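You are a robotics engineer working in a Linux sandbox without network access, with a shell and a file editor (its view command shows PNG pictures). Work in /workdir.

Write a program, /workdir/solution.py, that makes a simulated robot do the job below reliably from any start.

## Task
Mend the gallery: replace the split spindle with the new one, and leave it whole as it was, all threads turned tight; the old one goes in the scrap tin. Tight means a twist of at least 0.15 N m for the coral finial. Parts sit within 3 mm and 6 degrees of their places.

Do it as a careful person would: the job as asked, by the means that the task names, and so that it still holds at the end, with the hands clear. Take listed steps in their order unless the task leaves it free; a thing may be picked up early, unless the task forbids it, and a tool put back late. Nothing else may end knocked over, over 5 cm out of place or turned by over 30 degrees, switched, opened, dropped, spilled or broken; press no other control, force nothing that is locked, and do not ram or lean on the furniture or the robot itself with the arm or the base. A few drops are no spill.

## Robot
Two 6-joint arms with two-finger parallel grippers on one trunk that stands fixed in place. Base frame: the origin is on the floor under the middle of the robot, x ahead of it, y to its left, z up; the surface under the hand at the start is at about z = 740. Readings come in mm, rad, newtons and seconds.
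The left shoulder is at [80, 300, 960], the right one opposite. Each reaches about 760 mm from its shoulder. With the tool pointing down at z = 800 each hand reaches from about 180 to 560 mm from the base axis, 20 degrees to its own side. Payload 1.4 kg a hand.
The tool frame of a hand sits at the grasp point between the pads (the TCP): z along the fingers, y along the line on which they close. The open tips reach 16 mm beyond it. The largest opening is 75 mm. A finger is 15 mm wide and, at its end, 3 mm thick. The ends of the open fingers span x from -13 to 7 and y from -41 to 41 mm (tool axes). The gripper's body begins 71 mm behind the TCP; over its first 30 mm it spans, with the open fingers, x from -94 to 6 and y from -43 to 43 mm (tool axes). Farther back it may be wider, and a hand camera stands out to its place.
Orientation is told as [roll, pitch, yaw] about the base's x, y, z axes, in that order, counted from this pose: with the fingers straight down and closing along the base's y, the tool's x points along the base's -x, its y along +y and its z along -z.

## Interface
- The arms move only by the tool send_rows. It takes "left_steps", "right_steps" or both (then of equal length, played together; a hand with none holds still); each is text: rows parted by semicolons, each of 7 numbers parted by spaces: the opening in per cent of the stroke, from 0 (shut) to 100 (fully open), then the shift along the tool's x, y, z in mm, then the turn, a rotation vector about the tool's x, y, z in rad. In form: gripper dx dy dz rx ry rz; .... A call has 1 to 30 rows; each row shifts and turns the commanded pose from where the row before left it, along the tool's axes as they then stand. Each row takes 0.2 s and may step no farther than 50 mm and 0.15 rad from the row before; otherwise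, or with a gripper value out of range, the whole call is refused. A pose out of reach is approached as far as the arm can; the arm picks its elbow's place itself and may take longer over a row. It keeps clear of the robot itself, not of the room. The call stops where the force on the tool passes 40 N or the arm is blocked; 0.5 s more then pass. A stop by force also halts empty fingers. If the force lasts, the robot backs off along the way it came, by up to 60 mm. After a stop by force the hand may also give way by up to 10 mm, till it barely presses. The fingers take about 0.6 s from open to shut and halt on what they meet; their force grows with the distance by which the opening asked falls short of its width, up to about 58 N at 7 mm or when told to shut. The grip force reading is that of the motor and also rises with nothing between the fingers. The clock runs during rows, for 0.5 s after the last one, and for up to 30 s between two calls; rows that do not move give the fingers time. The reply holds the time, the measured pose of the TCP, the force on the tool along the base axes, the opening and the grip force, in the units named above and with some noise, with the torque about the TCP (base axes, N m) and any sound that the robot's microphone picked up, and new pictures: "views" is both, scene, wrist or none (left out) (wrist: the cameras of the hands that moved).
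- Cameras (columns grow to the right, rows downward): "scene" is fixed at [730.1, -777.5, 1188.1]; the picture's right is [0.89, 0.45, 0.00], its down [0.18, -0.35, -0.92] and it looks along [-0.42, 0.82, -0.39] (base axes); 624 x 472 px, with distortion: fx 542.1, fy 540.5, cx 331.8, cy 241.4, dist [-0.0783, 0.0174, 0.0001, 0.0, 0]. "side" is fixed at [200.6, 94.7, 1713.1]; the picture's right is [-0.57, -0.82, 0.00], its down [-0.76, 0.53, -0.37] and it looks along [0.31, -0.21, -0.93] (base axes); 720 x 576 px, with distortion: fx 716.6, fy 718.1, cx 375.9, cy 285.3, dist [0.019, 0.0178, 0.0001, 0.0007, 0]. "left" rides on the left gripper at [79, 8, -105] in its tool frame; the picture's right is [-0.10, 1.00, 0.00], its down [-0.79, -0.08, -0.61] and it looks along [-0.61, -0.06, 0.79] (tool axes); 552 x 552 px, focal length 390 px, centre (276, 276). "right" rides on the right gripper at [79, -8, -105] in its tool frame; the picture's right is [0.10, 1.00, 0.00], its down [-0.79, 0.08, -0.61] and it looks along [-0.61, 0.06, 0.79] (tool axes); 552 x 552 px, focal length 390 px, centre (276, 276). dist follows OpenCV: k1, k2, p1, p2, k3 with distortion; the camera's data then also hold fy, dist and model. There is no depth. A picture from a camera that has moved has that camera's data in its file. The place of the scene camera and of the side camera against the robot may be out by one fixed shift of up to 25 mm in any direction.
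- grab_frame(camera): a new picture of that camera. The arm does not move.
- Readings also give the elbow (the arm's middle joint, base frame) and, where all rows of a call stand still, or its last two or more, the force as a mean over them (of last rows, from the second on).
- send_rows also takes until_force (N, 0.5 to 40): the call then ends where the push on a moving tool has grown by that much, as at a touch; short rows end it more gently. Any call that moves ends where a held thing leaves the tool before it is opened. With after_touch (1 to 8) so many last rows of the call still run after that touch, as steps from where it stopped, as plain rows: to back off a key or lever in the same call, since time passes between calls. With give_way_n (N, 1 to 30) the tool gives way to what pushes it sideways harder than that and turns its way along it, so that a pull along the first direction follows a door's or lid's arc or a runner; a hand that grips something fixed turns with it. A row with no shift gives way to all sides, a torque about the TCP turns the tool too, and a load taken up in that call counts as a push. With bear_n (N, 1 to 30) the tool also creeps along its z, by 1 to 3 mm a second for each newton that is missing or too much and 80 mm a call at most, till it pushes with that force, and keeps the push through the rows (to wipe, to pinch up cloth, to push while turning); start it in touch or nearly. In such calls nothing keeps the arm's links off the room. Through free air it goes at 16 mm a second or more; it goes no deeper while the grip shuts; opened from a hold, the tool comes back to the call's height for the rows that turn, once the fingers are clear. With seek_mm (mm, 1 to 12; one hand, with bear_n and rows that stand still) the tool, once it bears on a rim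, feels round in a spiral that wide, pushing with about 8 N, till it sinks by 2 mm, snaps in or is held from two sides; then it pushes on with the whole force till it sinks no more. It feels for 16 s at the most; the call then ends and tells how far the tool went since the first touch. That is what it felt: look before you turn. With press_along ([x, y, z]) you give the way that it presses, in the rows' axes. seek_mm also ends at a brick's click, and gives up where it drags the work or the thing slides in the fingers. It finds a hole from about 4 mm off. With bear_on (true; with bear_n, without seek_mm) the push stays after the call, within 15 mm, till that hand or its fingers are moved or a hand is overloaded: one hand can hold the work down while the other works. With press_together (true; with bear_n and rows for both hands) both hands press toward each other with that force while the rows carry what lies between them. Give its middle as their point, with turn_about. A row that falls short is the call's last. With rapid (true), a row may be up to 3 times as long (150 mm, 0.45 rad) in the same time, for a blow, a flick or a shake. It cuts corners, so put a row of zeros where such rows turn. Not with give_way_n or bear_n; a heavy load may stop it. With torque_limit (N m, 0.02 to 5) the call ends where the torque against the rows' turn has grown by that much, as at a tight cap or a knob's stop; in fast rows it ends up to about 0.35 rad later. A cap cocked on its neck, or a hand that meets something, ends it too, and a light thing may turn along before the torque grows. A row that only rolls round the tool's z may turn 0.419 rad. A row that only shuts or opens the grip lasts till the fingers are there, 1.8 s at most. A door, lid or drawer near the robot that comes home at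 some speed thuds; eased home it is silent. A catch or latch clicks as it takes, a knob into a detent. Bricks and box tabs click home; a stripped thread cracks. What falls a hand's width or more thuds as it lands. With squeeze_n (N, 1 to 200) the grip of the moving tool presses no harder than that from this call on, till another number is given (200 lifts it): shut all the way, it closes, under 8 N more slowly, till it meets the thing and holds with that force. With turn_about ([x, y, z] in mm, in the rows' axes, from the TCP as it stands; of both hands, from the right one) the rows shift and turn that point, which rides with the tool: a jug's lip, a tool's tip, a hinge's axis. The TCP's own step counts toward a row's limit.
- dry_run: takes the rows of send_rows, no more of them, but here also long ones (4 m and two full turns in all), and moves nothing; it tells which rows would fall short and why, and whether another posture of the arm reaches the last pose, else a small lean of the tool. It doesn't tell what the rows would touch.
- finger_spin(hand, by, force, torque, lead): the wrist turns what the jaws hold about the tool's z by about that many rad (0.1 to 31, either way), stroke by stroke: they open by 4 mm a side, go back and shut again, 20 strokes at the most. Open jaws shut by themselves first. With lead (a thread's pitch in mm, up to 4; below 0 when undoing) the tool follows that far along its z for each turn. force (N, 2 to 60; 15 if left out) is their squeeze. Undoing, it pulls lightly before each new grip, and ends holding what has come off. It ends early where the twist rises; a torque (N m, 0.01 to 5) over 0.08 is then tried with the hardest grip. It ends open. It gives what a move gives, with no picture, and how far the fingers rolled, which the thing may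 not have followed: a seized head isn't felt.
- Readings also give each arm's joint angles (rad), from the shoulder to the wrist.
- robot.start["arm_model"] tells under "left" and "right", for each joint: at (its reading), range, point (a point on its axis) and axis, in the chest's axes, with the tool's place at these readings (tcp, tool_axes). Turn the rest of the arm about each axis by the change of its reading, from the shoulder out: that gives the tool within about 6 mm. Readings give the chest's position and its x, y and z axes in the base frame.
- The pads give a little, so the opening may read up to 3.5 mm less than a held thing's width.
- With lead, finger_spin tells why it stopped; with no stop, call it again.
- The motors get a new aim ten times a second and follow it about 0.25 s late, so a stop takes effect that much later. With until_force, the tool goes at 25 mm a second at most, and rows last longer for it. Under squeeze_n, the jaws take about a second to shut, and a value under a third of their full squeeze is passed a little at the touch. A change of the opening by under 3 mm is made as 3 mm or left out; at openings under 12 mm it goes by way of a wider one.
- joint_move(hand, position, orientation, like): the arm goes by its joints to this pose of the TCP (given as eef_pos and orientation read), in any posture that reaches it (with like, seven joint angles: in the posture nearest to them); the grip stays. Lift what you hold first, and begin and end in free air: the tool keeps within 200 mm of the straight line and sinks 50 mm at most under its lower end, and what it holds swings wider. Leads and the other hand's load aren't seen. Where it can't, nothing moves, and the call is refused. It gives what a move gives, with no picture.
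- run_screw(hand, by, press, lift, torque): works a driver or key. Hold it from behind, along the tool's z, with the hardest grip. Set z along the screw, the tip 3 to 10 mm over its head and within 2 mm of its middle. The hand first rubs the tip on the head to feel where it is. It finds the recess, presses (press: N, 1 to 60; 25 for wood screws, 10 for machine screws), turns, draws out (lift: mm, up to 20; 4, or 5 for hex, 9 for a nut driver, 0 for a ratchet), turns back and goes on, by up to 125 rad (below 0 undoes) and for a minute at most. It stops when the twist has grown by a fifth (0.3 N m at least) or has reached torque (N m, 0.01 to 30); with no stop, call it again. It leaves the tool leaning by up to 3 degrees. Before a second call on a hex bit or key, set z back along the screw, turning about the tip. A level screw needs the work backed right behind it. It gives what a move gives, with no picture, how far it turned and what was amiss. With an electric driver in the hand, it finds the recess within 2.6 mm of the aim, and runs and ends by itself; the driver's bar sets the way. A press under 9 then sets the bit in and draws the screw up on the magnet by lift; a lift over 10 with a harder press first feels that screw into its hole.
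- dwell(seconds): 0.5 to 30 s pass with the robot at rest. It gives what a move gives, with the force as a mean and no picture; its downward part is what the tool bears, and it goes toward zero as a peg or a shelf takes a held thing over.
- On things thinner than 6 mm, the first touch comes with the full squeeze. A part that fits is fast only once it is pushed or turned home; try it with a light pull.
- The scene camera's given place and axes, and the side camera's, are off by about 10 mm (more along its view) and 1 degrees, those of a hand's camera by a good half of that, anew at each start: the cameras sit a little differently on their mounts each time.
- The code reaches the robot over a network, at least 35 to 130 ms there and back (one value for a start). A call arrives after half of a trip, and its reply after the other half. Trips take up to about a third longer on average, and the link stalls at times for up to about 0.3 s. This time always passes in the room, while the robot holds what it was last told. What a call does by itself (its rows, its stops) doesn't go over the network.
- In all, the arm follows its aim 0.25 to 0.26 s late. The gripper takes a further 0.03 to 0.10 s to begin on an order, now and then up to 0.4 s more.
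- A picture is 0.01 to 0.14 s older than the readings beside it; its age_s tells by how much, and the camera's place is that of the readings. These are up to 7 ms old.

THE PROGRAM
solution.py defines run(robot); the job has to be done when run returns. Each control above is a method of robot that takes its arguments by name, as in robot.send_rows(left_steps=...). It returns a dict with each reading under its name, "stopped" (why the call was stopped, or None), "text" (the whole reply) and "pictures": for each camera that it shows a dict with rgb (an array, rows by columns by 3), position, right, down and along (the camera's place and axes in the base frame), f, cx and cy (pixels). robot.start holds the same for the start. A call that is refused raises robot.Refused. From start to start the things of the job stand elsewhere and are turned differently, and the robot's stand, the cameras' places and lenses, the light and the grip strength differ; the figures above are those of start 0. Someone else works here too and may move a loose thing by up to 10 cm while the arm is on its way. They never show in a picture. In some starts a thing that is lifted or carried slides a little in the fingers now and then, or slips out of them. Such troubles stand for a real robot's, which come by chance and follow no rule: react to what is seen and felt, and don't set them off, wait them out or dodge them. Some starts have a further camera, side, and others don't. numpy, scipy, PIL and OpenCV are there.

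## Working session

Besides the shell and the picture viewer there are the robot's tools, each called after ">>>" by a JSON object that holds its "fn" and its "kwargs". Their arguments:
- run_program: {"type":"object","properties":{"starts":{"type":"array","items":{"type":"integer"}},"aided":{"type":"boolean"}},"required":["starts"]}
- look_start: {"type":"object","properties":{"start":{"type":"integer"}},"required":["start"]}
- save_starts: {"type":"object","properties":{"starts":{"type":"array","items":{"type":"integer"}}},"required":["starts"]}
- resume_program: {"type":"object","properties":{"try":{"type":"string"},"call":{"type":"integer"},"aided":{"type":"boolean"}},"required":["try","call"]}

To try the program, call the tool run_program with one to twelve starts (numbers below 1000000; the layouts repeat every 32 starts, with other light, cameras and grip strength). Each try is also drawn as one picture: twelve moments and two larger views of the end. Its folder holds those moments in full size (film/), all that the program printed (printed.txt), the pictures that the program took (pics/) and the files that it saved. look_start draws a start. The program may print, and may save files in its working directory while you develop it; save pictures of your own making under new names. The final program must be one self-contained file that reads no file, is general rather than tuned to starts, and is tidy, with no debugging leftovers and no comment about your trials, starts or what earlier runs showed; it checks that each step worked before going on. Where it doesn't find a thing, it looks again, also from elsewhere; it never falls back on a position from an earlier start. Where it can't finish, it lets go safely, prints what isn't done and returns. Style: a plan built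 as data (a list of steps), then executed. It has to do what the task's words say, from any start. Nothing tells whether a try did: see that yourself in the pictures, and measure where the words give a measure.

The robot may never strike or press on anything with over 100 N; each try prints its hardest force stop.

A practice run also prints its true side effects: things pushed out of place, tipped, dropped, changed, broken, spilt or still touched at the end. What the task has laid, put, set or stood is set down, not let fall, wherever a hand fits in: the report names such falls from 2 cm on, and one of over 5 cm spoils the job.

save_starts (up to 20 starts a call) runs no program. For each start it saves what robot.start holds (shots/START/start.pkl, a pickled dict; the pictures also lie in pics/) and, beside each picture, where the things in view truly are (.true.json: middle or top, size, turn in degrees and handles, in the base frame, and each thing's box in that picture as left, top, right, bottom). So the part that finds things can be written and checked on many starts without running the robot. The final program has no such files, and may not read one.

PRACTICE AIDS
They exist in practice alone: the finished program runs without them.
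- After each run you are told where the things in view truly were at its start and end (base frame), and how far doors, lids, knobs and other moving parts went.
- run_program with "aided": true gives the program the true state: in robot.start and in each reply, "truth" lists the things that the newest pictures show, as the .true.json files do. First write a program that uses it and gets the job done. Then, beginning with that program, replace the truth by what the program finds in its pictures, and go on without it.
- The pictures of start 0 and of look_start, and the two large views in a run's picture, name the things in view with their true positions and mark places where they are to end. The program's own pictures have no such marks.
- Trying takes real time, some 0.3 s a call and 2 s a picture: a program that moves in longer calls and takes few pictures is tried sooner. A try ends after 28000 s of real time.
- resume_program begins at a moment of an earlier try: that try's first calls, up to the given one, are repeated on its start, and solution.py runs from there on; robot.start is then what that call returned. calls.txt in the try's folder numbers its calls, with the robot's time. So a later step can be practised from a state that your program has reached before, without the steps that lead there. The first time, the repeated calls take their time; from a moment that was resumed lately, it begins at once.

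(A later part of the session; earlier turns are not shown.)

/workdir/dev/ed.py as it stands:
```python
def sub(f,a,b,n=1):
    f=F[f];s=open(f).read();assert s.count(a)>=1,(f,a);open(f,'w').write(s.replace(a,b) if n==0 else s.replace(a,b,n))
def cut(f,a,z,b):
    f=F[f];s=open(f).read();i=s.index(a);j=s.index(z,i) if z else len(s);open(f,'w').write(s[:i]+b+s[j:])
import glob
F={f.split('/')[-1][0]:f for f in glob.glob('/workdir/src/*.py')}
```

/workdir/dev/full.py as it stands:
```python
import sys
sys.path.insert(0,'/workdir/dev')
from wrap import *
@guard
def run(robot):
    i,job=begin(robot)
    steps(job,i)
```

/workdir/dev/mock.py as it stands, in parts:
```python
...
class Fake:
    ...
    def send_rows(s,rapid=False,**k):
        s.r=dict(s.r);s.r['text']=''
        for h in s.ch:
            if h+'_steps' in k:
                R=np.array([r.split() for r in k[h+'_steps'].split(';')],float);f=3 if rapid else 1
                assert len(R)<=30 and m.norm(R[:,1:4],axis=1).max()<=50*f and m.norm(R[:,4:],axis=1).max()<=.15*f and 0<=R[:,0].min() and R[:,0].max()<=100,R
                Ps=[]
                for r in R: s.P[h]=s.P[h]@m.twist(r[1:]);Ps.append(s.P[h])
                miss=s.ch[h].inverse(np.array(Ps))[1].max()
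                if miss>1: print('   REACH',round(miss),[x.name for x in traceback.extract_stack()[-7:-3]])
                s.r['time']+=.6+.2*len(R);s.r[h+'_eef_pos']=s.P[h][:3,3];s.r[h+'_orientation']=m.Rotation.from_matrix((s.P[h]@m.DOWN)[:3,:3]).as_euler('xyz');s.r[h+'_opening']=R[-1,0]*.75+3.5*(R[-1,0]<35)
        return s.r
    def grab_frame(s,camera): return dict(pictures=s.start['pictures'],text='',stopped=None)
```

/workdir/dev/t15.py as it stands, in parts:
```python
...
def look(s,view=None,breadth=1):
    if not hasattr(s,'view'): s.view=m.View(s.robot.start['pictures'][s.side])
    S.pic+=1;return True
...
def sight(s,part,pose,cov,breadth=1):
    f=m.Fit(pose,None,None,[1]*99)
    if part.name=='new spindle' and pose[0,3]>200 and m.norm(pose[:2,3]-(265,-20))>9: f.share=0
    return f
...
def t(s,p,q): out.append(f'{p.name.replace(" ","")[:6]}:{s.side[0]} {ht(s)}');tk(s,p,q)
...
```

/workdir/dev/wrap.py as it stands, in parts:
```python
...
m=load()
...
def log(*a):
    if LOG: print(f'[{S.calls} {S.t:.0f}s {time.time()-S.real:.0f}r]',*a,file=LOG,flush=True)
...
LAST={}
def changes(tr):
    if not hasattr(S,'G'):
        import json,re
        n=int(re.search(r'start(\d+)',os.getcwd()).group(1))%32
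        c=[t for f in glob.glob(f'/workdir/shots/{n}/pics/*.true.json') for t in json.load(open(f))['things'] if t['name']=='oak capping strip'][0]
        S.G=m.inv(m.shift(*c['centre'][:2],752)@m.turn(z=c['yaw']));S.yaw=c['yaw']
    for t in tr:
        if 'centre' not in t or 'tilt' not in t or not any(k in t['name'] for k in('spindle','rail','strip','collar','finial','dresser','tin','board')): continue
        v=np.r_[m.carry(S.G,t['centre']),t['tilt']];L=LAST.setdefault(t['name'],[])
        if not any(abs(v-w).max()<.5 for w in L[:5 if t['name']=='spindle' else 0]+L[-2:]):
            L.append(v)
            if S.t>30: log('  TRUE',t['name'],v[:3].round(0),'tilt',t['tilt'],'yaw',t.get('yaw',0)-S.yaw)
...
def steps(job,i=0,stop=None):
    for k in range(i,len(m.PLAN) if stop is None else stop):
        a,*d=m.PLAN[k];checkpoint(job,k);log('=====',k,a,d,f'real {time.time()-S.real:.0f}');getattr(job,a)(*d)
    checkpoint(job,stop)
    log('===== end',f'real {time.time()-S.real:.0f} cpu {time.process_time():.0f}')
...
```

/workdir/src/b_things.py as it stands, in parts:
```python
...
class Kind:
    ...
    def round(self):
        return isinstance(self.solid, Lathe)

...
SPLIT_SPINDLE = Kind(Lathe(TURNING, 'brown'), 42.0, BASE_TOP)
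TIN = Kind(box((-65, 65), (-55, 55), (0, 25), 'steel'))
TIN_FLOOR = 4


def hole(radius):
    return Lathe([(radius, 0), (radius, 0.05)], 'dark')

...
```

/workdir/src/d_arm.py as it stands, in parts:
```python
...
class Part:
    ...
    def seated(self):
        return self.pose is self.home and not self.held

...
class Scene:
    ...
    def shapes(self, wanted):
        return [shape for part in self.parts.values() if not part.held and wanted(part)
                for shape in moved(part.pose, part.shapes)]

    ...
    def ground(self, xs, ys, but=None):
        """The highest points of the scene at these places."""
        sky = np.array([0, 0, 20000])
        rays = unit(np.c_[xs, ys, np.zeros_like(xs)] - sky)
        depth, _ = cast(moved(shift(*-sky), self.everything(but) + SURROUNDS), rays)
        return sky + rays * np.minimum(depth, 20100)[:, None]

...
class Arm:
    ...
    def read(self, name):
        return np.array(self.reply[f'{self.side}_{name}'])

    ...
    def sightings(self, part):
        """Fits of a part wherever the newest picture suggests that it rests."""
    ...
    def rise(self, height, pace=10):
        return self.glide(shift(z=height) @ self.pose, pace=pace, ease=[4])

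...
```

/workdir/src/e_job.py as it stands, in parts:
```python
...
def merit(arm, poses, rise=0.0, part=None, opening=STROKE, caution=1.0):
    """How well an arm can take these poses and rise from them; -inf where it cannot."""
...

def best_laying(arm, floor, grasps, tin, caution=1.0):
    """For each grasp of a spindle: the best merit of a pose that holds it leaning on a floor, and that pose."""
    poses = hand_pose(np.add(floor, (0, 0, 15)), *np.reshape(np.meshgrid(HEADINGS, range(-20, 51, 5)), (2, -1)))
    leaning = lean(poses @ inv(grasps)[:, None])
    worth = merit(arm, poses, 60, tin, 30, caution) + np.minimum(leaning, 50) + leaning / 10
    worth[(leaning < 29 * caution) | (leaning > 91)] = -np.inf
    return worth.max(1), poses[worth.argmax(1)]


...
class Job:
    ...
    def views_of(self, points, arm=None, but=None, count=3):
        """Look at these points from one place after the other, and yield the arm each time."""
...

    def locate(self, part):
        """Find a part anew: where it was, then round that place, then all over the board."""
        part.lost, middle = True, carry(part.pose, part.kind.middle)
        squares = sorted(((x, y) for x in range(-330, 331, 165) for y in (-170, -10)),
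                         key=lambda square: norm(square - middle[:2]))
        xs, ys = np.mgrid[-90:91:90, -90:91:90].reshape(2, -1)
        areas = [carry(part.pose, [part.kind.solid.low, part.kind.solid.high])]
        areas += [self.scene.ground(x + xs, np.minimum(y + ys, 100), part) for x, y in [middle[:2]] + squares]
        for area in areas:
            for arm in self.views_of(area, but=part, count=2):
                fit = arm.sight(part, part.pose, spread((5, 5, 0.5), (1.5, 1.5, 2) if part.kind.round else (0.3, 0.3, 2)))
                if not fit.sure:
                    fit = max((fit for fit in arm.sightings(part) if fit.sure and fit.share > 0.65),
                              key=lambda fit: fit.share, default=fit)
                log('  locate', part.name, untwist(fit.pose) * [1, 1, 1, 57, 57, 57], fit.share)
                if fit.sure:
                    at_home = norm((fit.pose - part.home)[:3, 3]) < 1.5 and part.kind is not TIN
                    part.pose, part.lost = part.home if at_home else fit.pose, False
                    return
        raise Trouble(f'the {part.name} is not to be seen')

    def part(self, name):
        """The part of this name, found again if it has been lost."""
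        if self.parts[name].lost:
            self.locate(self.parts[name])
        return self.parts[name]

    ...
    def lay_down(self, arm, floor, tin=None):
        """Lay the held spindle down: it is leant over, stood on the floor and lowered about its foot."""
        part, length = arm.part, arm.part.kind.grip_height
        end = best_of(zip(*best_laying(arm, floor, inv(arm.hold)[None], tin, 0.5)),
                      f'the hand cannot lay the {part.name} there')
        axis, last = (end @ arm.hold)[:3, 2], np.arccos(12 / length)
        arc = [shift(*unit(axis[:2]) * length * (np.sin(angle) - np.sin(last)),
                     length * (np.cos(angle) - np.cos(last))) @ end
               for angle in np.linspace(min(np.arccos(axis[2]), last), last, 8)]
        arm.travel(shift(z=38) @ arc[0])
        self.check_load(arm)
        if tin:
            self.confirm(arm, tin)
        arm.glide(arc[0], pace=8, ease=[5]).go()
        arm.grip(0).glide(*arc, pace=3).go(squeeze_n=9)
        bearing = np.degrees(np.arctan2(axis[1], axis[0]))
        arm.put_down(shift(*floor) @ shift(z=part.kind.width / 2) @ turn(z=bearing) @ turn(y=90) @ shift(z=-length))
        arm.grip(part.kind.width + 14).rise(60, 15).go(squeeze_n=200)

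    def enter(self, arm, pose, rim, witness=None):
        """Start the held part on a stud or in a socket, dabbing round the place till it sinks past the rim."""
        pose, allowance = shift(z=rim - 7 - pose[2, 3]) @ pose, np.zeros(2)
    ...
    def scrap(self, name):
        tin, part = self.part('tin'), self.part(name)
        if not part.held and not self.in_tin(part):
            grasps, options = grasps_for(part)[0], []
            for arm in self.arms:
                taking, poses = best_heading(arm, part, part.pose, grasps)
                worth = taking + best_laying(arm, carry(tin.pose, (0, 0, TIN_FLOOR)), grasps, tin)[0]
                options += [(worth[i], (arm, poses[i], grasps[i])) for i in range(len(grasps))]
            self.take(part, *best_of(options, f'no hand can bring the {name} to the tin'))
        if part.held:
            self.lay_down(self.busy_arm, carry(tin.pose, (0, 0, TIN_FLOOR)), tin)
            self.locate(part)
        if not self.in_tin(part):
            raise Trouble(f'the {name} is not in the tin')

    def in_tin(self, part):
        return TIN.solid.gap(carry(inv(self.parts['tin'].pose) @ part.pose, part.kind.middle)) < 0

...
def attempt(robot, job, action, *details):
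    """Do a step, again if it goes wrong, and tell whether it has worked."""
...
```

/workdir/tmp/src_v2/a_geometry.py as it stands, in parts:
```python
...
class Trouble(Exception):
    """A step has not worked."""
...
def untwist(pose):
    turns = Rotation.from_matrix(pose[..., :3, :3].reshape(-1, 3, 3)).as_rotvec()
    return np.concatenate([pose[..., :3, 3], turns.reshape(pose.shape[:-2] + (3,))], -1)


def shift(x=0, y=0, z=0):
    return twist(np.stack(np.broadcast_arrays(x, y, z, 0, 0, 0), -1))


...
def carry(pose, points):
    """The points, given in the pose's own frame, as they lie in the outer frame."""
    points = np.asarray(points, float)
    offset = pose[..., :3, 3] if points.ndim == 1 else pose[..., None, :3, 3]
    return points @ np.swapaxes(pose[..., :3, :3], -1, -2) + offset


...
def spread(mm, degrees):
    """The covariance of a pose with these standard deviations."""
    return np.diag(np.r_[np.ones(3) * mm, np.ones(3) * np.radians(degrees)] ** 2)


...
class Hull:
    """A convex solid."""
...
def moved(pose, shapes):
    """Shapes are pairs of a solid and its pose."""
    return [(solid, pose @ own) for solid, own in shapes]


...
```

View /workdir/tmp/pm.png

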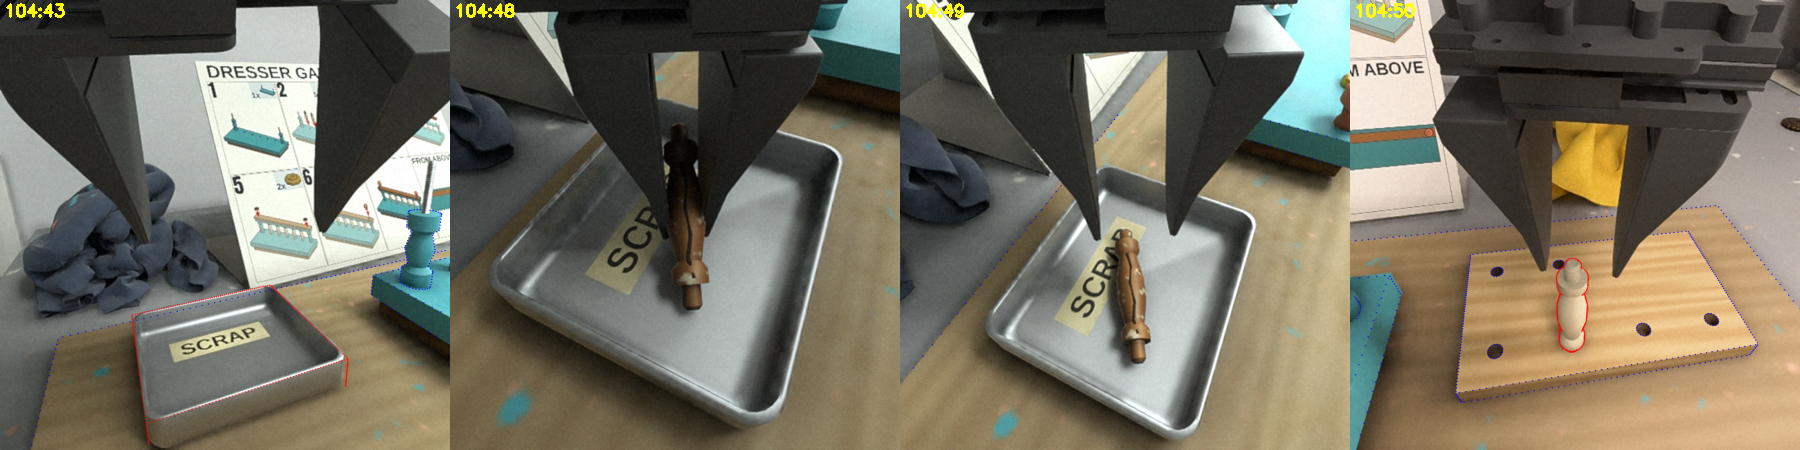

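```bash
cd /workdir/dev && python3 - <<'E'
from ed import *
sub('b',"TIN_FLOOR = 4\n","""TIN_FLOOR = 4
TIN_SHELL = ([(box((-65, 65), (-55, 55), (0, TIN_FLOOR), 'steel'), SAME)]
             + [(box((-1, 1), (-55, 55), (0, 24), 'steel'), shift(x)) for x in (-64, 64)]
             + [(box((-65, 65), (-1, 1), (0, 24), 'steel'), shift(0, y)) for y in (-54, 54)])
""")
sub('b',"TIN = Kind(box((-65, 65), (-55, 55), (0, 25), 'steel'))","""TIN = Kind(Hull([(x * (65 - inset), y * (49 + inset), z) for x in (1, -1) for y in (1, -1)
                 for inset in (0, 6) for z in (0, 24)], 'steel'))""")
sub('d',"for shape in moved(part.pose, part.shapes)]","for shape in moved(part.pose, TIN_SHELL if part.kind is TIN else part.shapes)]")
sub('d',"return self.pose is self.home and not self.held","return self.pose is self.home and not self.held and self.kind is not TIN")
cut('e','    def locate(self','    def part(self','''    def spot(self, arm, part):
        """Look for a part in the newest picture, where it was and anywhere else; tell whether it is found."""
        fit = arm.sight(part, part.pose, spread((5, 5, 0.5), (1.5, 1.5, 2) if part.kind.round else (0.3, 0.3, 2)))
        if fit.share < 0.7:
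            fit = max([fit] + [other for other in arm.sightings(part) if other.share > 0.65],
                      key=lambda fit: fit.share * fit.sure)
        log('  spot', part.name, untwist(fit.pose) * [1, 1, 1, 57, 57, 57], fit.share)
        if fit.sure:
            part.pose = part.home if norm((fit.pose - part.home)[:3, 3]) < 1.5 and not part.kind is TIN else fit.pose
        part.lost = not fit.sure
        return fit.sure

    def locate(self, part):
        """Find a part anew: where it was, then round that place, then all over the board."""
        middle = carry(part.pose, part.kind.middle)[:2]
        squares = sorted(((x, y) for x in range(-330, 331, 165) for y in (-170, -10)),
                         key=lambda square: norm(square - middle))
        xs, ys = np.mgrid[-90:91:90, -90:91:90].reshape(2, -1)
        areas = [carry(part.pose, [part.kind.solid.low, part.kind.solid.high])]
        areas += [self.scene.ground(x + xs, np.minimum(y + ys, 100), part) for x, y in [middle] + squares]
        if not any(self.spot(arm, part) for area in areas for arm in self.views_of(area, but=part, count=2)):
            raise Trouble(f'the {part.name} is not to be seen')

''')
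sub('e',"""            self.lay_down(self.busy_arm, carry(tin.pose, (0, 0, TIN_FLOOR)), tin)
            self.locate(part)
        if not self.in_tin(part):""","""            self.lay_down(self.busy_arm, carry(tin.pose, (0, 0, TIN_FLOOR)), tin)
        if not self.in_tin(self.part(name)):""")
sub('e',"""rise(60, 15).go(squeeze_n=200)
""","""rise(60, 15).go(squeeze_n=200)
        arm.look()
        self.spot(arm, part)
""")
sub('e',"def best_laying(arm, floor, grasps, tin, caution=1.0):","def best_laying(arm, floor, grasps, caution=1.0):")
sub('e',"merit(arm, poses, 60, tin, 30, caution)","merit(arm, poses, 60, None, 30, caution)")
sub('e',"TIN_FLOOR)), grasps, tin)[0]","TIN_FLOOR)), grasps)[0]")
sub('e',"inv(arm.hold)[None], tin, 0.5)","inv(arm.hold)[None], 0.5)")
E
python3 - <<'E'
s=open('/workdir/dev/mock.py').read()
s=s.replace("        return s.r\n","        for h in s.ch: s.r[h+'_ft_torque']=[0,0,.3]\n        return s.r\n    def dwell(s,seconds): return s.r\n")
open('/workdir/dev/mock.py','w').write(s)
s=open('/workdir/dev/wrap.py').read()
s=s.replace("getattr(job,a)(*d)\n","\n        if not m.attempt(job.arms[0].robot,job,a,*d):\n            log('GIVE UP');print('GAVE UP at',k)\n            for st in m.WAY_OUT: m.attempt(job.arms[0].robot,job,*st)\n            break\n")
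s=s.replace("v=np.r_[m.carry(S.G,t['centre']),t['tilt']]","v=np.r_[m.carry(S.G,t['centre']),t['tilt'],t.get('yaw',0)*('finial' in t['name'])/3]")
s=s.replace("if not any(abs(v-w).max()<.5 for w in L[:5 if t['name']=='spindle' else 0]+L[-2:]):","if 'finial' in t['name'] or 'collar' in t['name'] or t['name']=='spindle': L=LAST.setdefault((t['name'],round(v[0]/45),round(v[1]/45)),[])\n        if not any(abs(v-w).max()<1.1 for w in L[-1:]):")
open('/workdir/dev/wrap.py','w').write(s)
E
cd .. && export OMP_NUM_THREADS=1; (timeout 550 python3 dev/t15.py "[0,1,3,23,13]" 40 > tmp/a.txt 2>&1 &  timeout 550 python3 dev/t15.py "[4,7,8,2,19,6]" 40 > tmp/b.txt 2>&1; wait); cat tmp/a.txt tmp/b.txt | cut -c1-900
```

```text
0 (508, -160, -90) sim 886 pics 192 cpu 26 Tr 25 0..180 rightf:r -180/25/0.1 >120/25/0.5@86,-77 | rightc:r 90/15/0.4 >75/14/0.4@264,-143 | Tr 40 62..182 leftfi:r -178/40/0.2 >120/40/0.5@-133,-76 | leftco:r 120/35/0.5 >120/34/0.5@-83,-77 | cap:r -180/10/0.2 >-180/10/0.5@2,-152 | rail:r -180/10/0.2 >-180/10/0.5@1,-152 | splits:l 75/50/0.4 >-180/-20/0.4@-258,20 | newspi:r 75/15/0.5 >105/14/0.3@-45,0 | rail:r -180/10/0.5 >-180/10/0.3@0,0 | cap:r -180/10/0.5 >-180/10/0.2@0,0 | leftco:r 120/35/0.5 >120/34/0.5@-140,0 | leftfi:r 120/35/0.6 >120/34/0.4@-140,0 | Tr 40 62..182 rightc:r 75/15/0.4 >90/14/0.4@140,0 | rightf:r 75/19/0.5 >90/19/0.5@140,0 | Tr 25 0..180
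1 (402, 175, -45) sim 909 pics 202 cpu 19 Tl 30 -54..90 rightf:l 90/30/0.1 >45/29/0.6@82,-74 | rightc:l 15/30/0.5 >-0/29/0.5@197,-139 | Tl 5 -63..141 leftfi:l 141/5/0.4 >-90/5/0.3@-87,-76 | leftco:l 45/5/0.4 >-45/5/0.2@-137,-76 | cap:l -0/-0/0.5 >-0/-1/0.5@-3,-150 | rail:l -0/5/0.6 >-0/4/0.5@-3,-150 | splits:l 105/45/0.4 >30/-10/0.2@-336,-2 | newspi:r 75/45/0.5 >105/44/0.4@-45,0 | rail:l -0/5/0.5 >-0/4/0.6@0,0 | cap:l -0/-0/0.5 >-0/-1/0.5@0,0 | leftco:l -45/0/0.2 >45/-0/0.5@-140,0 | leftfi:l -45/-0/0.4 >45/-0/0.5@-140,0 | Tl 0 -63..141 rightc:l -0/30/0.5 >15/29/0.5@140,0 | rightf:l 45/29/0.6 >15/29/0.5@140,0 | Tl 30 -54..90
3 (408, -10, -90) sim 788 pics 175 cpu 28 Tr 25 11..215 rightf:r -144/25/0.2 >120/25/0.3@87,-77 | rightc:r 120/10/0.6 >150/9/0.2@201,-143 | Tl 25 -38..166 leftfi:l 166/25/0.2 >60/25/0.4@-87,-77 | leftco:l 60/10/0.5 >30/9/0.2@-202,-142 | cap:l -0/15/0.3 >-0/15/0.5@-3,-151 | rail:l -0/25/0.5 >-0/25/0.4@-2,-151 | splits:l 90/50/0.4 >90/0/0.6@-300,-22 | newspi:r 90/15/0.4 >120/14/0.4@-45,0 | rail:r -180/15/0.5 >-180/15/0.4@0,0 | cap:r -180/15/0.5 >-180/15/0.4@0,0 | leftco:l 15/10/0.2 >60/9/0.6@-140,0 | leftfi:l 60/20/0.4 >60/19/0.7@-140,0 | Tl 10 -38..166 rightc:r 165/10/0.2 >120/10/0.6@140,0 | rightf:r 120/20/0.4 >120/19/0.6@140,0 | Tr 10 11..215
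23 (508, -210, -90) sim 874 pics 190 cpu 28 Tr 25 -6..174 rightf:r 174/25/0.1 >75/24/0.4@86,-77 | rightc:r 90/15/0.4 >75/14/0.4@200,-143 | Tr 35 51..183 leftfi:r -177/35/0.2 >120/35/0.5@-133,-77 | leftco:r 120/30/0.5 >105/29/0.5@-83,-77 | cap:r -180/0/0.2 >-180/0/0.5@1,-152 | rail:r -180/5/0.3 >-180/5/0.4@1,-152 | splits:r 15/-0/0.3 >120/45/0.4@-321,56 | newspi:r 75/15/0.5 >105/14/0.4@-45,0 | rail:r -180/5/0.4 >-180/5/0.3@0,0 | cap:r -180/0/0.5 >-180/0/0.3@0,0 | leftco:r 120/30/0.5 >120/29/0.5@-140,0 | leftfi:r 120/30/0.5 >120/29/0.4@-140,0 | Tr 35 51..183 rightc:r 75/15/0.4 >90/14/0.4@140,0 | rightf:r 75/19/0.5 >90/19/0.5@140,0 | Tr 25 -6..174
13 (458, -60, -90) sim 800 pics 176 cpu 18 Tr 25 2..206 rightf:r -153/25/0.1 >120/25/0.4@87,-77 | rightc:r 105/10/0.5 >105/9/0.3@201,-143 | Tl 30 -23..145 leftfi:l 145/30/0.2 >45/30/0.5@-87,-76 | leftco:l 60/10/0.3 >60/9/0.4@-202,-142 | cap:r -180/15/0.3 >-180/15/0.5@2,-152 | rail:r -180/15/0.3 >-180/15/0.5@2,-151 | splits:l 75/44/0.6 >165/-20/0.4@-259,9 | newspi:r 90/15/0.6 >120/14/0.3@-45,0 | rail:r -180/15/0.5 >-180/15/0.3@0,0 | cap:r -180/10/0.5 >-180/10/0.3@0,0 | leftco:l 60/10/0.4 >60/9/0.3@-140,0 | leftfi:l 60/20/0.7 >60/19/0.4@-140,0 | Tl 30 -23..145 rightc:r 105/10/0.3 >105/9/0.5@140,0 | rightf:r 120/20/0.5 >105/19/0.6@140,0 | Tr 15 2..206
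4 (437, 140, -45) sim 1008 pics 214 cpu 26 Tl 45 -44..76 rightf:l 77/45/0.2 >30/44/0.6@132,-74 | rightc:l 15/35/0.4 >60/34/0.6@82,-74 | Tl 0 -69..135 leftfi:l 135/-0/0.4 >-45/-0/0.4@-137,-75 | leftco:l 30/-0/0.5 >-90/-0/0.4@-87,-75 | cap:l -0/10/0.5 >-0/9/0.6@-3,-149 | rail:l -0/10/0.5 >-0/9/0.6@-3,-149 | splits:l 90/50/0.5 >30/-10/0.3@-336,-1 | newspi:r 75/45/0.4 >105/44/0.5@-45,0 | rail:l -0/10/0.6 >-0/9/0.5@0,0 | cap:l -0/10/0.6 >-0/9/0.5@0,0 | leftco:l -90/0/0.4 >30/-0/0.6@-140,0 | leftfi:l -60/10/0.3 >30/10/0.5@-140,0 | Tl 5 -69..135 rightc:l 60/35/0.6 >15/34/0.4@140,0 | rightf:l 45/39/0.6 >15/39/0.5@140,0 | Tl 45 -44..76
7 (408, -110, -90) sim 934 pics 203 cpu 25 Tr 30 -4..200 rightf:r -159/30/0.1 >135/30/0.4@-83,-76 | rightc:r 105/10/0.7 >150/9/0.5@-197,-140 | Tl 35 -32..136 leftfi:l 136/35/0.2 >60/34/0.4@-137,-76 | leftco:l 45/10/0.3 >30/9/0.3@-267,-142 | cap:r -180/5/0.5 >-180/5/0.4@2,-152 | rail:r -180/5/0.5 >-180/5/0.4@2,-152 | splits:l 90/50/0.6 >75/0/0.5@-310,-21 | newspi:r 75/10/0.5 >120/9/0.5@-45,0 | rail:r -180/5/0.4 >-180/5/0.5@0,0 | cap:r -180/-0/0.4 >-180/-0/0.4@0,0 | leftco:r -180/25/0.5 >135/24/0.5@-140,0 | leftfi:r 120/29/0.5 >135/29/0.5@-140,0 | Tl 20 -44..148 rightc:r 150/10/0.5 >105/9/0.7@140,0 | rightf:r 120/19/0.5 >105/19/0.6@140,0 | Tr 5 -4..200
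8 (458, -110, -90) sim 823 pics 181 cpu 29 Tr 25 -5..199 rightf:r -160/25/0.2 >60/24/0.4@86,-77 | rightc:r 90/10/0.5 >75/9/0.3@264,-143 | Tl 30 -22..134 leftfi:l 134/30/0.2 >45/30/0.6@-87,-76 | leftco:l 60/30/0.5 >75/29/0.5@-137,-76 | cap:r -180/10/0.4 >-180/10/0.4@2,-152 | rail:r -180/5/0.3 >-180/5/0.5@2,-152 | splits:l 75/44/0.6 >165/-20/0.5@-259,9 | newspi:r 75/15/0.6 >120/14/0.4@-45,0 | rail:r -180/5/0.5 >-180/5/0.3@0,0 | cap:r -180/10/0.4 >-180/10/0.4@0,0 | leftco:l 90/24/0.6 >60/24/0.5@-140,0 | leftfi:l 45/25/0.6 >60/24/0.4@-140,0 | Tl 30 -22..134 rightc:r 75/10/0.3 >90/9/0.5@140,0 | rightf:r 75/19/0.4 >90/19/0.6@140,0 | Tr 15 -5..199
2 (458, -160, -90) sim 805 pics 179 cpu 24 Tr 25 -12..192 rightf:r -168/25/0.2 >60/24/0.4@86,-77 | rightc:r 90/10/0.5 >60/9/0.3@264,-143 | Tr 30 53..197 leftfi:r -163/30/0.2 >120/30/0.5@-133,-76 | leftco:r 120/25/0.4 >150/24/0.6@-197,-141 | cap:r -180/0/0.4 >-180/0/0.4@2,-152 | rail:r -180/0/0.4 >-180/0/0.4@2,-152 | splits:l 75/44/0.4 >165/-20/0.5@-259,9 | newspi:r 75/10/0.6 >120/9/0.5@-45,0 | rail:r -180/-0/0.4 >-180/0/0.4@0,0 | cap:r -180/-0/0.4 >-180/0/0.4@0,0 | leftco:r 150/25/0.6 >120/24/0.4@-140,0 | leftfi:r 120/30/0.5 >120/29/0.5@-140,0 | Tr 30 53..197 rightc:r 60/10/0.3 >90/9/0.5@140,0 | rightf:r 75/19/0.4 >90/19/0.6@140,0 | Tr 15 -12..192
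19 (458, -210, -90) sim 797 pics 176 cpu 19 Tr 10 -19..185 rightf:r -175/10/0.3 >60/10/0.4@264,-143 | rightc:r 90/10/0.5 >60/9/0.3@199,-143 | Tr 30 36..204 leftfi:r -156/30/0.2 >120/30/0.4@-133,-77 | leftco:r 120/20/0.5 >135/19/0.5@-197,-141 | cap:r -180/0/0.4 >-180/0/0.3@1,-152 | rail:r -180/0/0.4 >-180/0/0.3@1,-152 | splits:r 30/-0/0.5 >120/45/0.5@-321,56 | newspi:r 60/10/0.6 >105/9/0.5@-45,0 | rail:r -180/0/0.3 >-180/0/0.5@0,0 | cap:r -180/0/0.3 >-180/0/0.4@0,0 | leftco:r 135/20/0.5 >120/19/0.5@-140,0 | leftfi:r 105/24/0.5 >120/24/0.5@-140,0 | Tr 30 36..204 rightc:r 60/10/0.3 >90/9/0.5@140,0 | rightf:r 60/10/0.4 >90/9/0.5@140,0 | Tr 15 -19..185
6 (408, -60, -90) sim 808 pics 173 cpu 19 Tr 25 4..208 rightf:r -151/25/0.2 >60/25/0.4@87,-77 | rightc:r 105/15/0.6 >165/14/0.4@-197,-140 | Tl 30 -38..154 leftfi:l 154/30/0.1 >45/30/0.4@-87,-76 | leftco:l 60/10/0.5 >-45/10/0.4@-137,-76 | cap:r -180/10/0.4 >-180/10/0.4@2,-151 | rail:r -180/10/0.5 >-180/10/0.4@2,-151 | splits:l 90/50/0.6 >75/0/0.6@-310,-21 | newspi:r 90/10/0.5 >120/9/0.4@-45,0 | rail:r -180/10/0.4 >-180/10/0.5@0,0 | cap:r -180/10/0.4 >-180/10/0.5@0,0 | leftco:l -45/10/0.4 >60/10/0.5@-140,0 | leftfi:l 60/19/0.5 >60/19/0.6@-140,0 | Tl 15 -44..160 rightc:r 165/15/0.4 >105/14/0.6@140,0 | rightf:r 75/19/0.4 >105/19/0.6@140,0 | Tr 10 4..208
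```

```bash
cd /workdir && cp dev/full.py solution.py
```

```text
(no output)
```

>>> {"fn": "run_program", "kwargs": {"starts": [192,193,194,195,196,199,205,215], "aided": true}}

```text
start 192: the program ran to its end; ended at 1678 s after 1340 calls; force stops 0; side effects: none; picture: runs/017_start192/film.png
truly, at the start (base frame, mm): spindle middle [508.0, -70.0, 822.0], turned -90.0 degrees; spindle middle [488.0, -425.0, 796.0], turned -90.0 degrees; spindle middle [508.0, -160.0, 822.0], turned -90.0 degrees; spindle middle [508.0, -205.0, 822.0], turned -90.0 degrees; spindle middle [508.0, -250.0, 822.0], turned -90.0 degrees; gallery rail middle [508.0, -160.0, 859.0], turned -90.0 degrees; oak capping strip middle [508.0, -160.0, 870.0], turned -90.0 degrees; brass collar middle [508.0, -20.0, 878.0], turned -90.0 degrees; brass collar middle [508.0, -300.0, 878.0], turned -90.0 degrees; coral finial middle [508.0, -20.0, 899.0], turned -90.0 degrees; coral finial middle [508.0, -300.0, 899.0], turned -90.0 degrees; split spindle middle [508.0, -115.0, 822.0], turned -90.0 degrees; scrap tray top [528.0, 140.0, 756.0], turned -90.0 degrees; repair work board middle [443.0, -160.0, 753.0], turned -90.0 degrees; dresser gallery middle [473.0, -160.0, 822.0], turned -90.0 degrees; scrap tin middle [528.0, 140.0, 764.0], turned -90.0 degrees
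truly, at the end (base frame, mm): spindle middle [509.0, -70.0, 822.0], turned -90.0 degrees; spindle middle [509.0, -115.0, 822.0], turned -45.0 degrees; spindle middle [509.0, -160.0, 822.0], turned -90.0 degrees; spindle middle [509.0, -205.0, 822.0], turned -90.0 degrees; spindle middle [509.0, -250.0, 822.0], turned -90.0 degrees; gallery rail middle [509.0, -161.0, 859.0], turned -90.0 degrees; oak capping strip middle [508.0, -161.0, 870.0], turned -90.0 degrees; brass collar middle [510.0, -21.0, 878.0], turned -89.0 degrees; brass collar middle [369.0, -426.0, 755.0], turned -108.0 degrees; coral finial middle [510.0, -20.0, 899.0], turned -173.0 degrees; coral finial middle [437.0, -294.0, 809.0], turned -72.0 degrees; split spindle middle [529.0, 134.0, 764.0], turned 1.0 degrees; scrap tray top [528.0, 140.0, 756.0], turned -90.0 degrees; repair work board middle [443.0, -160.0, 753.0], turned -90.0 degrees; dresser gallery middle [474.0, -160.0, 822.0], turned -90.0 degrees
put on right collar: the fingers have missed the right collar
put on right collar: the fingers have missed the right collar
put on right collar: the fingers have missed the right collar
put on right collar: the fingers have missed the right collar
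GAVE UP at 16

start 193: the program ran to its end; ended at 1034 s after 603 calls; force stops 0; side effects: none; picture: runs/017_start193/film.png
truly, at the start (base frame, mm): spindle middle [338.0, 239.0, 822.0], turned -45.0 degrees; spindle middle [575.0, -26.0, 796.0], turned -45.0 degrees; spindle middle [402.0, 175.0, 822.0], turned -45.0 degrees; spindle middle [433.0, 144.0, 822.0], turned -45.0 degrees; spindle middle [465.0, 112.0, 822.0], turned -45.0 degrees; gallery rail middle [402.0, 175.0, 859.0], turned -45.0 degrees; oak capping strip middle [402.0, 175.0, 870.0], turned -45.0 degrees; brass collar middle [303.0, 274.0, 878.0], turned -45.0 degrees; brass collar middle [501.0, 76.0, 878.0], turned -45.0 degrees; coral finial middle [303.0, 274.0, 899.0], turned -45.0 degrees; coral finial middle [501.0, 76.0, 899.0], turned -45.0 degrees; split spindle middle [370.0, 207.0, 822.0], turned -45.0 degrees; scrap tray top [204.0, 402.0, 756.0], turned -45.0 degrees; gallery leaflet middle [545.0, 358.0, 873.0], turned -47.0 degrees; dresser gallery middle [377.0, 151.0, 822.0], turned -45.0 degrees; repair work board middle [356.0, 129.0, 753.0], turned -45.0 degrees
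truly, at the end (base frame, mm): spindle middle [339.0, 239.0, 822.0], turned -45.0 degrees; spindle middle [370.0, 207.0, 822.0], turned -15.0 degrees; spindle middle [402.0, 175.0, 822.0], turned -45.0 degrees; spindle middle [434.0, 143.0, 822.0], turned -45.0 degrees; spindle middle [465.0, 111.0, 822.0], turned -45.0 degrees; gallery rail middle [401.0, 175.0, 859.0], turned -45.0 degrees; oak capping strip middle [402.0, 175.0, 870.0], turned -45.0 degrees; brass collar middle [253.0, 220.0, 795.0], turned -163.0 degrees; brass collar middle [441.0, 26.0, 795.0], turned 1.0 degrees; coral finial middle [282.0, 181.0, 809.0], turned 166.0 degrees; coral finial middle [405.0, 61.0, 809.0], turned -40.0 degrees; split spindle middle [196.0, 400.0, 764.0], turned -105.0 degrees; scrap tray top [204.0, 402.0, 756.0], turned -45.0 degrees; scrap tin middle [204.0, 402.0, 764.0], turned -45.0 degrees; gallery leaflet middle [545.0, 358.0, 873.0], turned -47.0 degrees; dresser gallery middle [378.0, 150.0, 822.0], turned -45.0 degrees
put on cap: stopped in row 8 (left hand): the held thing left the tool; the commanded pose is now the measured one
put on left collar: the left collar will not go down
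put on left collar: the left collar will not go down
put on left collar: the left collar will not go down
put on left collar: the left collar will not go down
GAVE UP at 14

start 194: the program ran to its end; ended at 811 s after 504 calls; force stops 0; side effects: ga finial0 is still touched; picture: runs/017_start194/film.png
truly, at the start (base frame, mm): spindle middle [458.0, -70.0, 822.0], turned -90.0 degrees; spindle middle [438.0, -425.0, 796.0], turned -90.0 degrees; spindle middle [458.0, -160.0, 822.0], turned -90.0 degrees; spindle middle [458.0, -205.0, 822.0], turned -90.0 degrees; spindle middle [458.0, -250.0, 822.0], turned -90.0 degrees; gallery rail middle [458.0, -160.0, 859.0], turned -90.0 degrees; oak capping strip middle [458.0, -160.0, 870.0], turned -90.0 degrees; brass collar middle [458.0, -20.0, 878.0], turned -90.0 degrees; brass collar middle [458.0, -300.0, 878.0], turned -90.0 degrees; coral finial middle [458.0, -20.0, 899.0], turned -90.0 degrees; coral finial middle [458.0, -300.0, 899.0], turned -90.0 degrees; split spindle middle [458.0, -115.0, 822.0], turned -90.0 degrees; scrap tray top [478.0, 140.0, 756.0], turned -90.0 degrees; dresser gallery middle [423.0, -160.0, 822.0], turned -90.0 degrees; repair work board middle [393.0, -160.0, 753.0], turned -90.0 degrees; scrap tin middle [478.0, 140.0, 764.0], turned -90.0 degrees
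truly, at the end (base frame, mm): spindle middle [423.0, -64.0, 822.0], turned -67.0 degrees; spindle middle [492.0, -90.0, 759.0], turned -77.0 degrees; spindle middle [109.0, -196.0, 53.0], turned -172.0 degrees; spindle middle [441.0, -197.0, 822.0], turned -67.0 degrees; spindle middle [564.0, -111.0, 759.0], turned -133.0 degrees; gallery rail middle [368.0, -144.0, 839.0], turned -110.0 degrees; oak capping strip middle [303.0, -157.0, 764.0], turned -90.0 degrees; brass collar middle [316.0, 45.0, 755.0], turned -76.0 degrees; brass collar middle [317.0, -425.0, 755.0], turned -125.0 degrees; coral finial middle [98.0, -29.0, 155.0], turned 83.0 degrees; coral finial middle [347.0, -80.0, 809.0], turned -63.0 degrees; split spindle middle [475.0, 134.0, 764.0], turned -15.0 degrees; scrap tray top [478.0, 140.0, 756.0], turned -90.0 degrees; dresser gallery middle [401.0, -158.0, 822.0], turned -82.0 degrees; repair work board middle [393.0, -160.0, 753.0], turned -90.0 degrees; scrap tin middle [478.0, 140.0, 764.0], turned -90.0 degrees
put on rail: the rail will not go down
put on rail: the hand cannot put the rail there
put on rail: the hand cannot put the rail there
put on rail: the hand cannot put the rail there
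GAVE UP at 12
give up: the rail does not sit in the fingers
give up: stopped in row 11 (right hand): the held thing left the tool; the commanded pose is now the measured one

start 195: the program ran to its end; ended at 1237 s after 762 calls; force stops 0; side effects: none; picture: runs/017_start195/film.png
truly, at the start (base frame, mm): spindle middle [408.0, 80.0, 822.0], turned -90.0 degrees; spindle middle [388.0, -275.0, 796.0], turned -90.0 degrees; spindle middle [408.0, -10.0, 822.0], turned -90.0 degrees; spindle middle [408.0, -55.0, 822.0], turned -90.0 degrees; spindle middle [408.0, -100.0, 822.0], turned -90.0 degrees; gallery rail middle [408.0, -10.0, 859.0], turned -90.0 degrees; oak capping strip middle [408.0, -10.0, 870.0], turned -90.0 degrees; brass collar middle [408.0, 130.0, 878.0], turned -90.0 degrees; brass collar middle [408.0, -150.0, 878.0], turned -90.0 degrees; coral finial middle [408.0, 130.0, 899.0], turned -90.0 degrees; coral finial middle [408.0, -150.0, 899.0], turned -90.0 degrees; split spindle middle [408.0, 35.0, 822.0], turned -90.0 degrees; scrap tray top [428.0, 290.0, 756.0], turned -90.0 degrees; scrap tin middle [428.0, 290.0, 764.0], turned -90.0 degrees; paint-spattered t-shirt middle [675.0, 364.0, 780.0], its own corners (two of the hem, then the upper outer ends) [[557.0, 373.0, 742.0], [686.0, 383.0, 741.0], [573.0, 258.0, 741.0], [602.0, 433.0, 741.0]], the middle of its top edge [808.0, 338.0, 746.0], 13% lying open; repair work board middle [343.0, -10.0, 753.0], turned -90.0 degrees
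truly, at the end (base frame, mm): spindle middle [412.0, 80.0, 822.0], turned -91.0 degrees; spindle middle [412.0, 35.0, 822.0], turned -60.0 degrees; spindle middle [411.0, -10.0, 822.0], turned -91.0 degrees; spindle middle [410.0, -55.0, 822.0], turned -91.0 degrees; spindle middle [410.0, -100.0, 822.0], turned -91.0 degrees; gallery rail middle [410.0, -11.0, 859.0], turned -91.0 degrees; oak capping strip middle [412.0, -9.0, 870.0], turned -91.0 degrees; brass collar middle [413.0, 130.0, 878.0], turned -87.0 degrees; brass collar middle [409.0, -149.0, 878.0], turned -104.0 degrees; coral finial middle [413.0, 130.0, 899.0], turned -136.0 degrees; coral finial middle [409.0, -150.0, 899.0], turned -130.0 degrees; split spindle middle [423.0, 287.0, 764.0], turned -91.0 degrees; scrap tray top [428.0, 290.0, 756.0], turned -90.0 degrees; scrap tin middle [428.0, 290.0, 764.0], turned -90.0 degrees
put on rail: the fingers have missed the rail
put on rail: the fingers have missed the rail

start 196: the program ran to its end; ended at 866 s after 550 calls; force stops 0; side effects: none; picture: runs/017_start196/film.png
truly, at the start (base frame, mm): spindle middle [373.0, 204.0, 822.0], turned -45.0 degrees; spindle middle [610.0, -62.0, 796.0], turned -45.0 degrees; spindle middle [437.0, 140.0, 822.0], turned -45.0 degrees; spindle middle [469.0, 108.0, 822.0], turned -45.0 degrees; spindle middle [501.0, 76.0, 822.0], turned -45.0 degrees; gallery rail middle [437.0, 140.0, 859.0], turned -45.0 degrees; oak capping strip middle [437.0, 140.0, 870.0], turned -45.0 degrees; brass collar middle [338.0, 239.0, 878.0], turned -45.0 degrees; brass collar middle [536.0, 41.0, 878.0], turned -45.0 degrees; coral finial middle [338.0, 239.0, 899.0], turned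 -45.0 degrees; coral finial middle [536.0, 41.0, 899.0], turned -45.0 degrees; split spindle middle [405.0, 172.0, 822.0], turned -45.0 degrees; scrap tray top [239.0, 366.0, 756.0], turned -45.0 degrees; gallery leaflet middle [582.0, 327.0, 873.0], turned -44.0 degrees; scrap tin middle [239.0, 366.0, 764.0], turned -45.0 degrees; dresser gallery middle [412.0, 115.0, 822.0], turned -45.0 degrees
truly, at the end (base frame, mm): spindle middle [374.0, 204.0, 822.0], turned -49.0 degrees; spindle middle [438.0, 141.0, 822.0], turned -30.0 degrees; spindle middle [407.0, 117.0, 800.0], turned -70.0 degrees; spindle middle [469.0, 109.0, 822.0], turned -45.0 degrees; spindle middle [501.0, 77.0, 822.0], turned -45.0 degrees; gallery rail middle [334.0, 27.0, 776.0], turned -46.0 degrees; oak capping strip middle [332.0, 28.0, 764.0], turned -46.0 degrees; brass collar middle [327.0, 142.0, 795.0], turned -110.0 degrees; brass collar middle [482.0, -12.0, 795.0], turned -1.0 degrees; coral finial middle [290.0, 179.0, 809.0], turned -146.0 degrees; coral finial middle [449.0, 25.0, 809.0], turned -89.0 degrees; split spindle middle [236.0, 363.0, 764.0], turned -105.0 degrees; scrap tray top [239.0, 366.0, 756.0], turned -45.0 degrees; scrap tin middle [239.0, 366.0, 764.0], turned -45.0 degrees; paint-spattered t-shirt middle [362.0, 593.0, 780.0], its own corners (two of the hem, then the upper outer ends) [[272.0, 516.0, 742.0], [356.0, 615.0, 741.0], [364.0, 446.0, 741.0], [261.0, 590.0, 741.0]], the middle of its top edge [474.0, 669.0, 746.0], 13% lying open; gallery leaflet middle [582.0, 327.0, 873.0], turned -44.0 degrees
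put on new spindle: the new spindle is not where it should be
put on new spindle: the new spindle does not sit in the fingers
put on new spindle: the new spindle does not sit in the fingers
put on rail: the rail will not go down
put on rail: the hand cannot put the rail there
put on rail: the hand cannot put the rail there
put on rail: the hand cannot put the rail there
GAVE UP at 12

start 199: the program ran to its end; ended at 1157 s after 660 calls; force stops 0; side effects: none; picture: runs/017_start199/film.png
truly, at the start (base frame, mm): spindle middle [408.0, -20.0, 822.0], turned -90.0 degrees; spindle middle [388.0, -375.0, 796.0], turned -90.0 degrees; spindle middle [408.0, -110.0, 822.0], turned -90.0 degrees; spindle middle [408.0, -155.0, 822.0], turned -90.0 degrees; spindle middle [408.0, -200.0, 822.0], turned -90.0 degrees; gallery rail middle [408.0, -110.0, 859.0], turned -90.0 degrees; oak capping strip middle [408.0, -110.0, 870.0], turned -90.0 degrees; brass collar middle [408.0, 30.0, 878.0], turned -90.0 degrees; brass collar middle [408.0, -250.0, 878.0], turned -90.0 degrees; coral finial middle [408.0, 30.0, 899.0], turned -90.0 degrees; coral finial middle [408.0, -250.0, 899.0], turned -90.0 degrees; split spindle middle [408.0, -65.0, 822.0], turned -90.0 degrees; scrap tray top [428.0, 190.0, 756.0], turned -90.0 degrees; scrap tin middle [428.0, 190.0, 764.0], turned -90.0 degrees; repair work board middle [343.0, -110.0, 753.0], turned -90.0 degrees; dresser gallery middle [373.0, -110.0, 822.0], turned -90.0 degrees
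truly, at the end (base frame, mm): spindle middle [407.0, -21.0, 822.0], turned -85.0 degrees; spindle middle [406.0, -66.0, 822.0], turned -45.0 degrees; spindle middle [406.0, -111.0, 822.0], turned -90.0 degrees; spindle middle [406.0, -156.0, 822.0], turned -90.0 degrees; spindle middle [406.0, -201.0, 822.0], turned -90.0 degrees; gallery rail middle [406.0, -112.0, 859.0], turned -90.0 degrees; oak capping strip middle [406.0, -112.0, 870.0], turned -90.0 degrees; brass collar middle [408.0, 29.0, 878.0], turned -85.0 degrees; brass collar middle [405.0, -251.0, 878.0], turned -91.0 degrees; coral finial middle [408.0, 29.0, 899.0], turned -119.0 degrees; coral finial middle [394.0, -43.0, 805.0], turned -49.0 degrees; split spindle middle [430.0, 194.0, 764.0], turned -150.0 degrees; scrap tray top [428.0, 190.0, 756.0], turned -90.0 degrees; scrap tin middle [428.0, 190.0, 764.0], turned -90.0 degrees; dresser gallery middle [372.0, -110.0, 822.0], turned -90.0 degrees; repair work board middle [343.0, -110.0, 753.0], turned -90.0 degrees
screw on right finial: stopped in row 11 (right hand): the held thing left the tool; the commanded pose is now the measured one
screw on right finial: no hand can move the right finial
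screw on right finial: no hand can move the right finial
screw on right finial: no hand can move the right finial
GAVE UP at 17

start 205: the program ran to its end; ended at 1242 s after 762 calls; force stops 0; side effects: none; picture: runs/017_start205/film.png
truly, at the start (base frame, mm): spindle middle [458.0, 30.0, 822.0], turned -90.0 degrees; spindle middle [438.0, -325.0, 796.0], turned -90.0 degrees; spindle middle [458.0, -60.0, 822.0], turned -90.0 degrees; spindle middle [458.0, -105.0, 822.0], turned -90.0 degrees; spindle middle [458.0, -150.0, 822.0], turned -90.0 degrees; gallery rail middle [458.0, -60.0, 859.0], turned -90.0 degrees; oak capping strip middle [458.0, -60.0, 870.0], turned -90.0 degrees; brass collar middle [458.0, 80.0, 878.0], turned -90.0 degrees; brass collar middle [458.0, -200.0, 878.0], turned -90.0 degrees; coral finial middle [458.0, 80.0, 899.0], turned -90.0 degrees; coral finial middle [458.0, -200.0, 899.0], turned -90.0 degrees; split spindle middle [458.0, -15.0, 822.0], turned -90.0 degrees; scrap tray top [478.0, 240.0, 756.0], turned -90.0 degrees; scrap tin middle [478.0, 240.0, 764.0], turned -90.0 degrees; repair work board middle [393.0, -60.0, 753.0], turned -90.0 degrees; dresser gallery middle [423.0, -60.0, 822.0], turned -90.0 degrees
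truly, at the end (base frame, mm): spindle middle [460.0, 30.0, 822.0], turned -91.0 degrees; spindle middle [459.0, -15.0, 822.0], turned -61.0 degrees; spindle middle [459.0, -60.0, 822.0], turned -91.0 degrees; spindle middle [458.0, -105.0, 822.0], turned -91.0 degrees; spindle middle [458.0, -150.0, 822.0], turned -91.0 degrees; gallery rail middle [459.0, -60.0, 859.0], turned -91.0 degrees; oak capping strip middle [458.0, -60.0, 870.0], turned -91.0 degrees; brass collar middle [460.0, 80.0, 878.0], turned 77.0 degrees; brass collar middle [457.0, -200.0, 878.0], turned -106.0 degrees; coral finial middle [461.0, 80.0, 899.0], turned -31.0 degrees; coral finial middle [458.0, -200.0, 899.0], turned 161.0 degrees; split spindle middle [477.0, 235.0, 764.0], turned -15.0 degrees; scrap tray top [478.0, 240.0, 756.0], turned -90.0 degrees; scrap tin middle [478.0, 240.0, 764.0], turned -90.0 degrees; repair work board middle [393.0, -60.0, 753.0], turned -90.0 degrees

start 215: the program ran to its end; ended at 1081 s after 659 calls; force stops 0; side effects: none; picture: runs/017_start215/film.png
truly, at the start (base frame, mm): spindle middle [508.0, -120.0, 822.0], turned -90.0 degrees; spindle middle [488.0, -475.0, 796.0], turned -90.0 degrees; spindle middle [508.0, -210.0, 822.0], turned -90.0 degrees; spindle middle [508.0, -255.0, 822.0], turned -90.0 degrees; spindle middle [508.0, -300.0, 822.0], turned -90.0 degrees; gallery rail middle [508.0, -210.0, 859.0], turned -90.0 degrees; oak capping strip middle [508.0, -210.0, 870.0], turned -90.0 degrees; brass collar middle [508.0, -70.0, 878.0], turned -90.0 degrees; brass collar middle [508.0, -350.0, 878.0], turned -90.0 degrees; coral finial middle [508.0, -70.0, 899.0], turned -90.0 degrees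; coral finial middle [508.0, -350.0, 899.0], turned -90.0 degrees; split spindle middle [508.0, -165.0, 822.0], turned -90.0 degrees; scrap tray top [528.0, 90.0, 756.0], turned -90.0 degrees; scrap tin middle [528.0, 90.0, 764.0], turned -90.0 degrees; paint-spattered t-shirt middle [775.0, 164.0, 780.0], its own corners (two of the hem, then the upper outer ends) [[657.0, 173.0, 742.0], [786.0, 183.0, 741.0], [673.0, 58.0, 741.0], [702.0, 233.0, 741.0]], the middle of its top edge [908.0, 138.0, 746.0], 13% lying open; corner block middle [545.0, -850.0, 747.0], turned -90.0 degrees
truly, at the end (base frame, mm): spindle middle [508.0, -120.0, 822.0], turned -89.0 degrees; spindle middle [445.0, -207.0, 800.0], turned -120.0 degrees; spindle middle [509.0, -210.0, 822.0], turned -89.0 degrees; spindle middle [509.0, -255.0, 822.0], turned -89.0 degrees; spindle middle [510.0, -300.0, 822.0], turned -89.0 degrees; gallery rail middle [343.0, -212.0, 776.0], turned -90.0 degrees; oak capping strip middle [344.0, -215.0, 764.0], turned -90.0 degrees; brass collar middle [423.0, -128.0, 795.0], turned -94.0 degrees; brass collar middle [370.0, -473.0, 755.0], turned -103.0 degrees; coral finial middle [422.0, -79.0, 809.0], turned -82.0 degrees; coral finial middle [433.0, -344.0, 809.0], turned -77.0 degrees; split spindle middle [526.0, 94.0, 764.0], turned 120.0 degrees; scrap tray top [528.0, 90.0, 756.0], turned -90.0 degrees; repair work board middle [443.0, -210.0, 753.0], turned -90.0 degrees; dresser gallery middle [474.0, -210.0, 822.0], turned -89.0 degrees
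put on new spindle: the new spindle will not go in
put on new spindle: the new spindle will not go in
put on new spindle: the new spindle will not go in
put on new spindle: the new spindle will not go in
GAVE UP at 11
```

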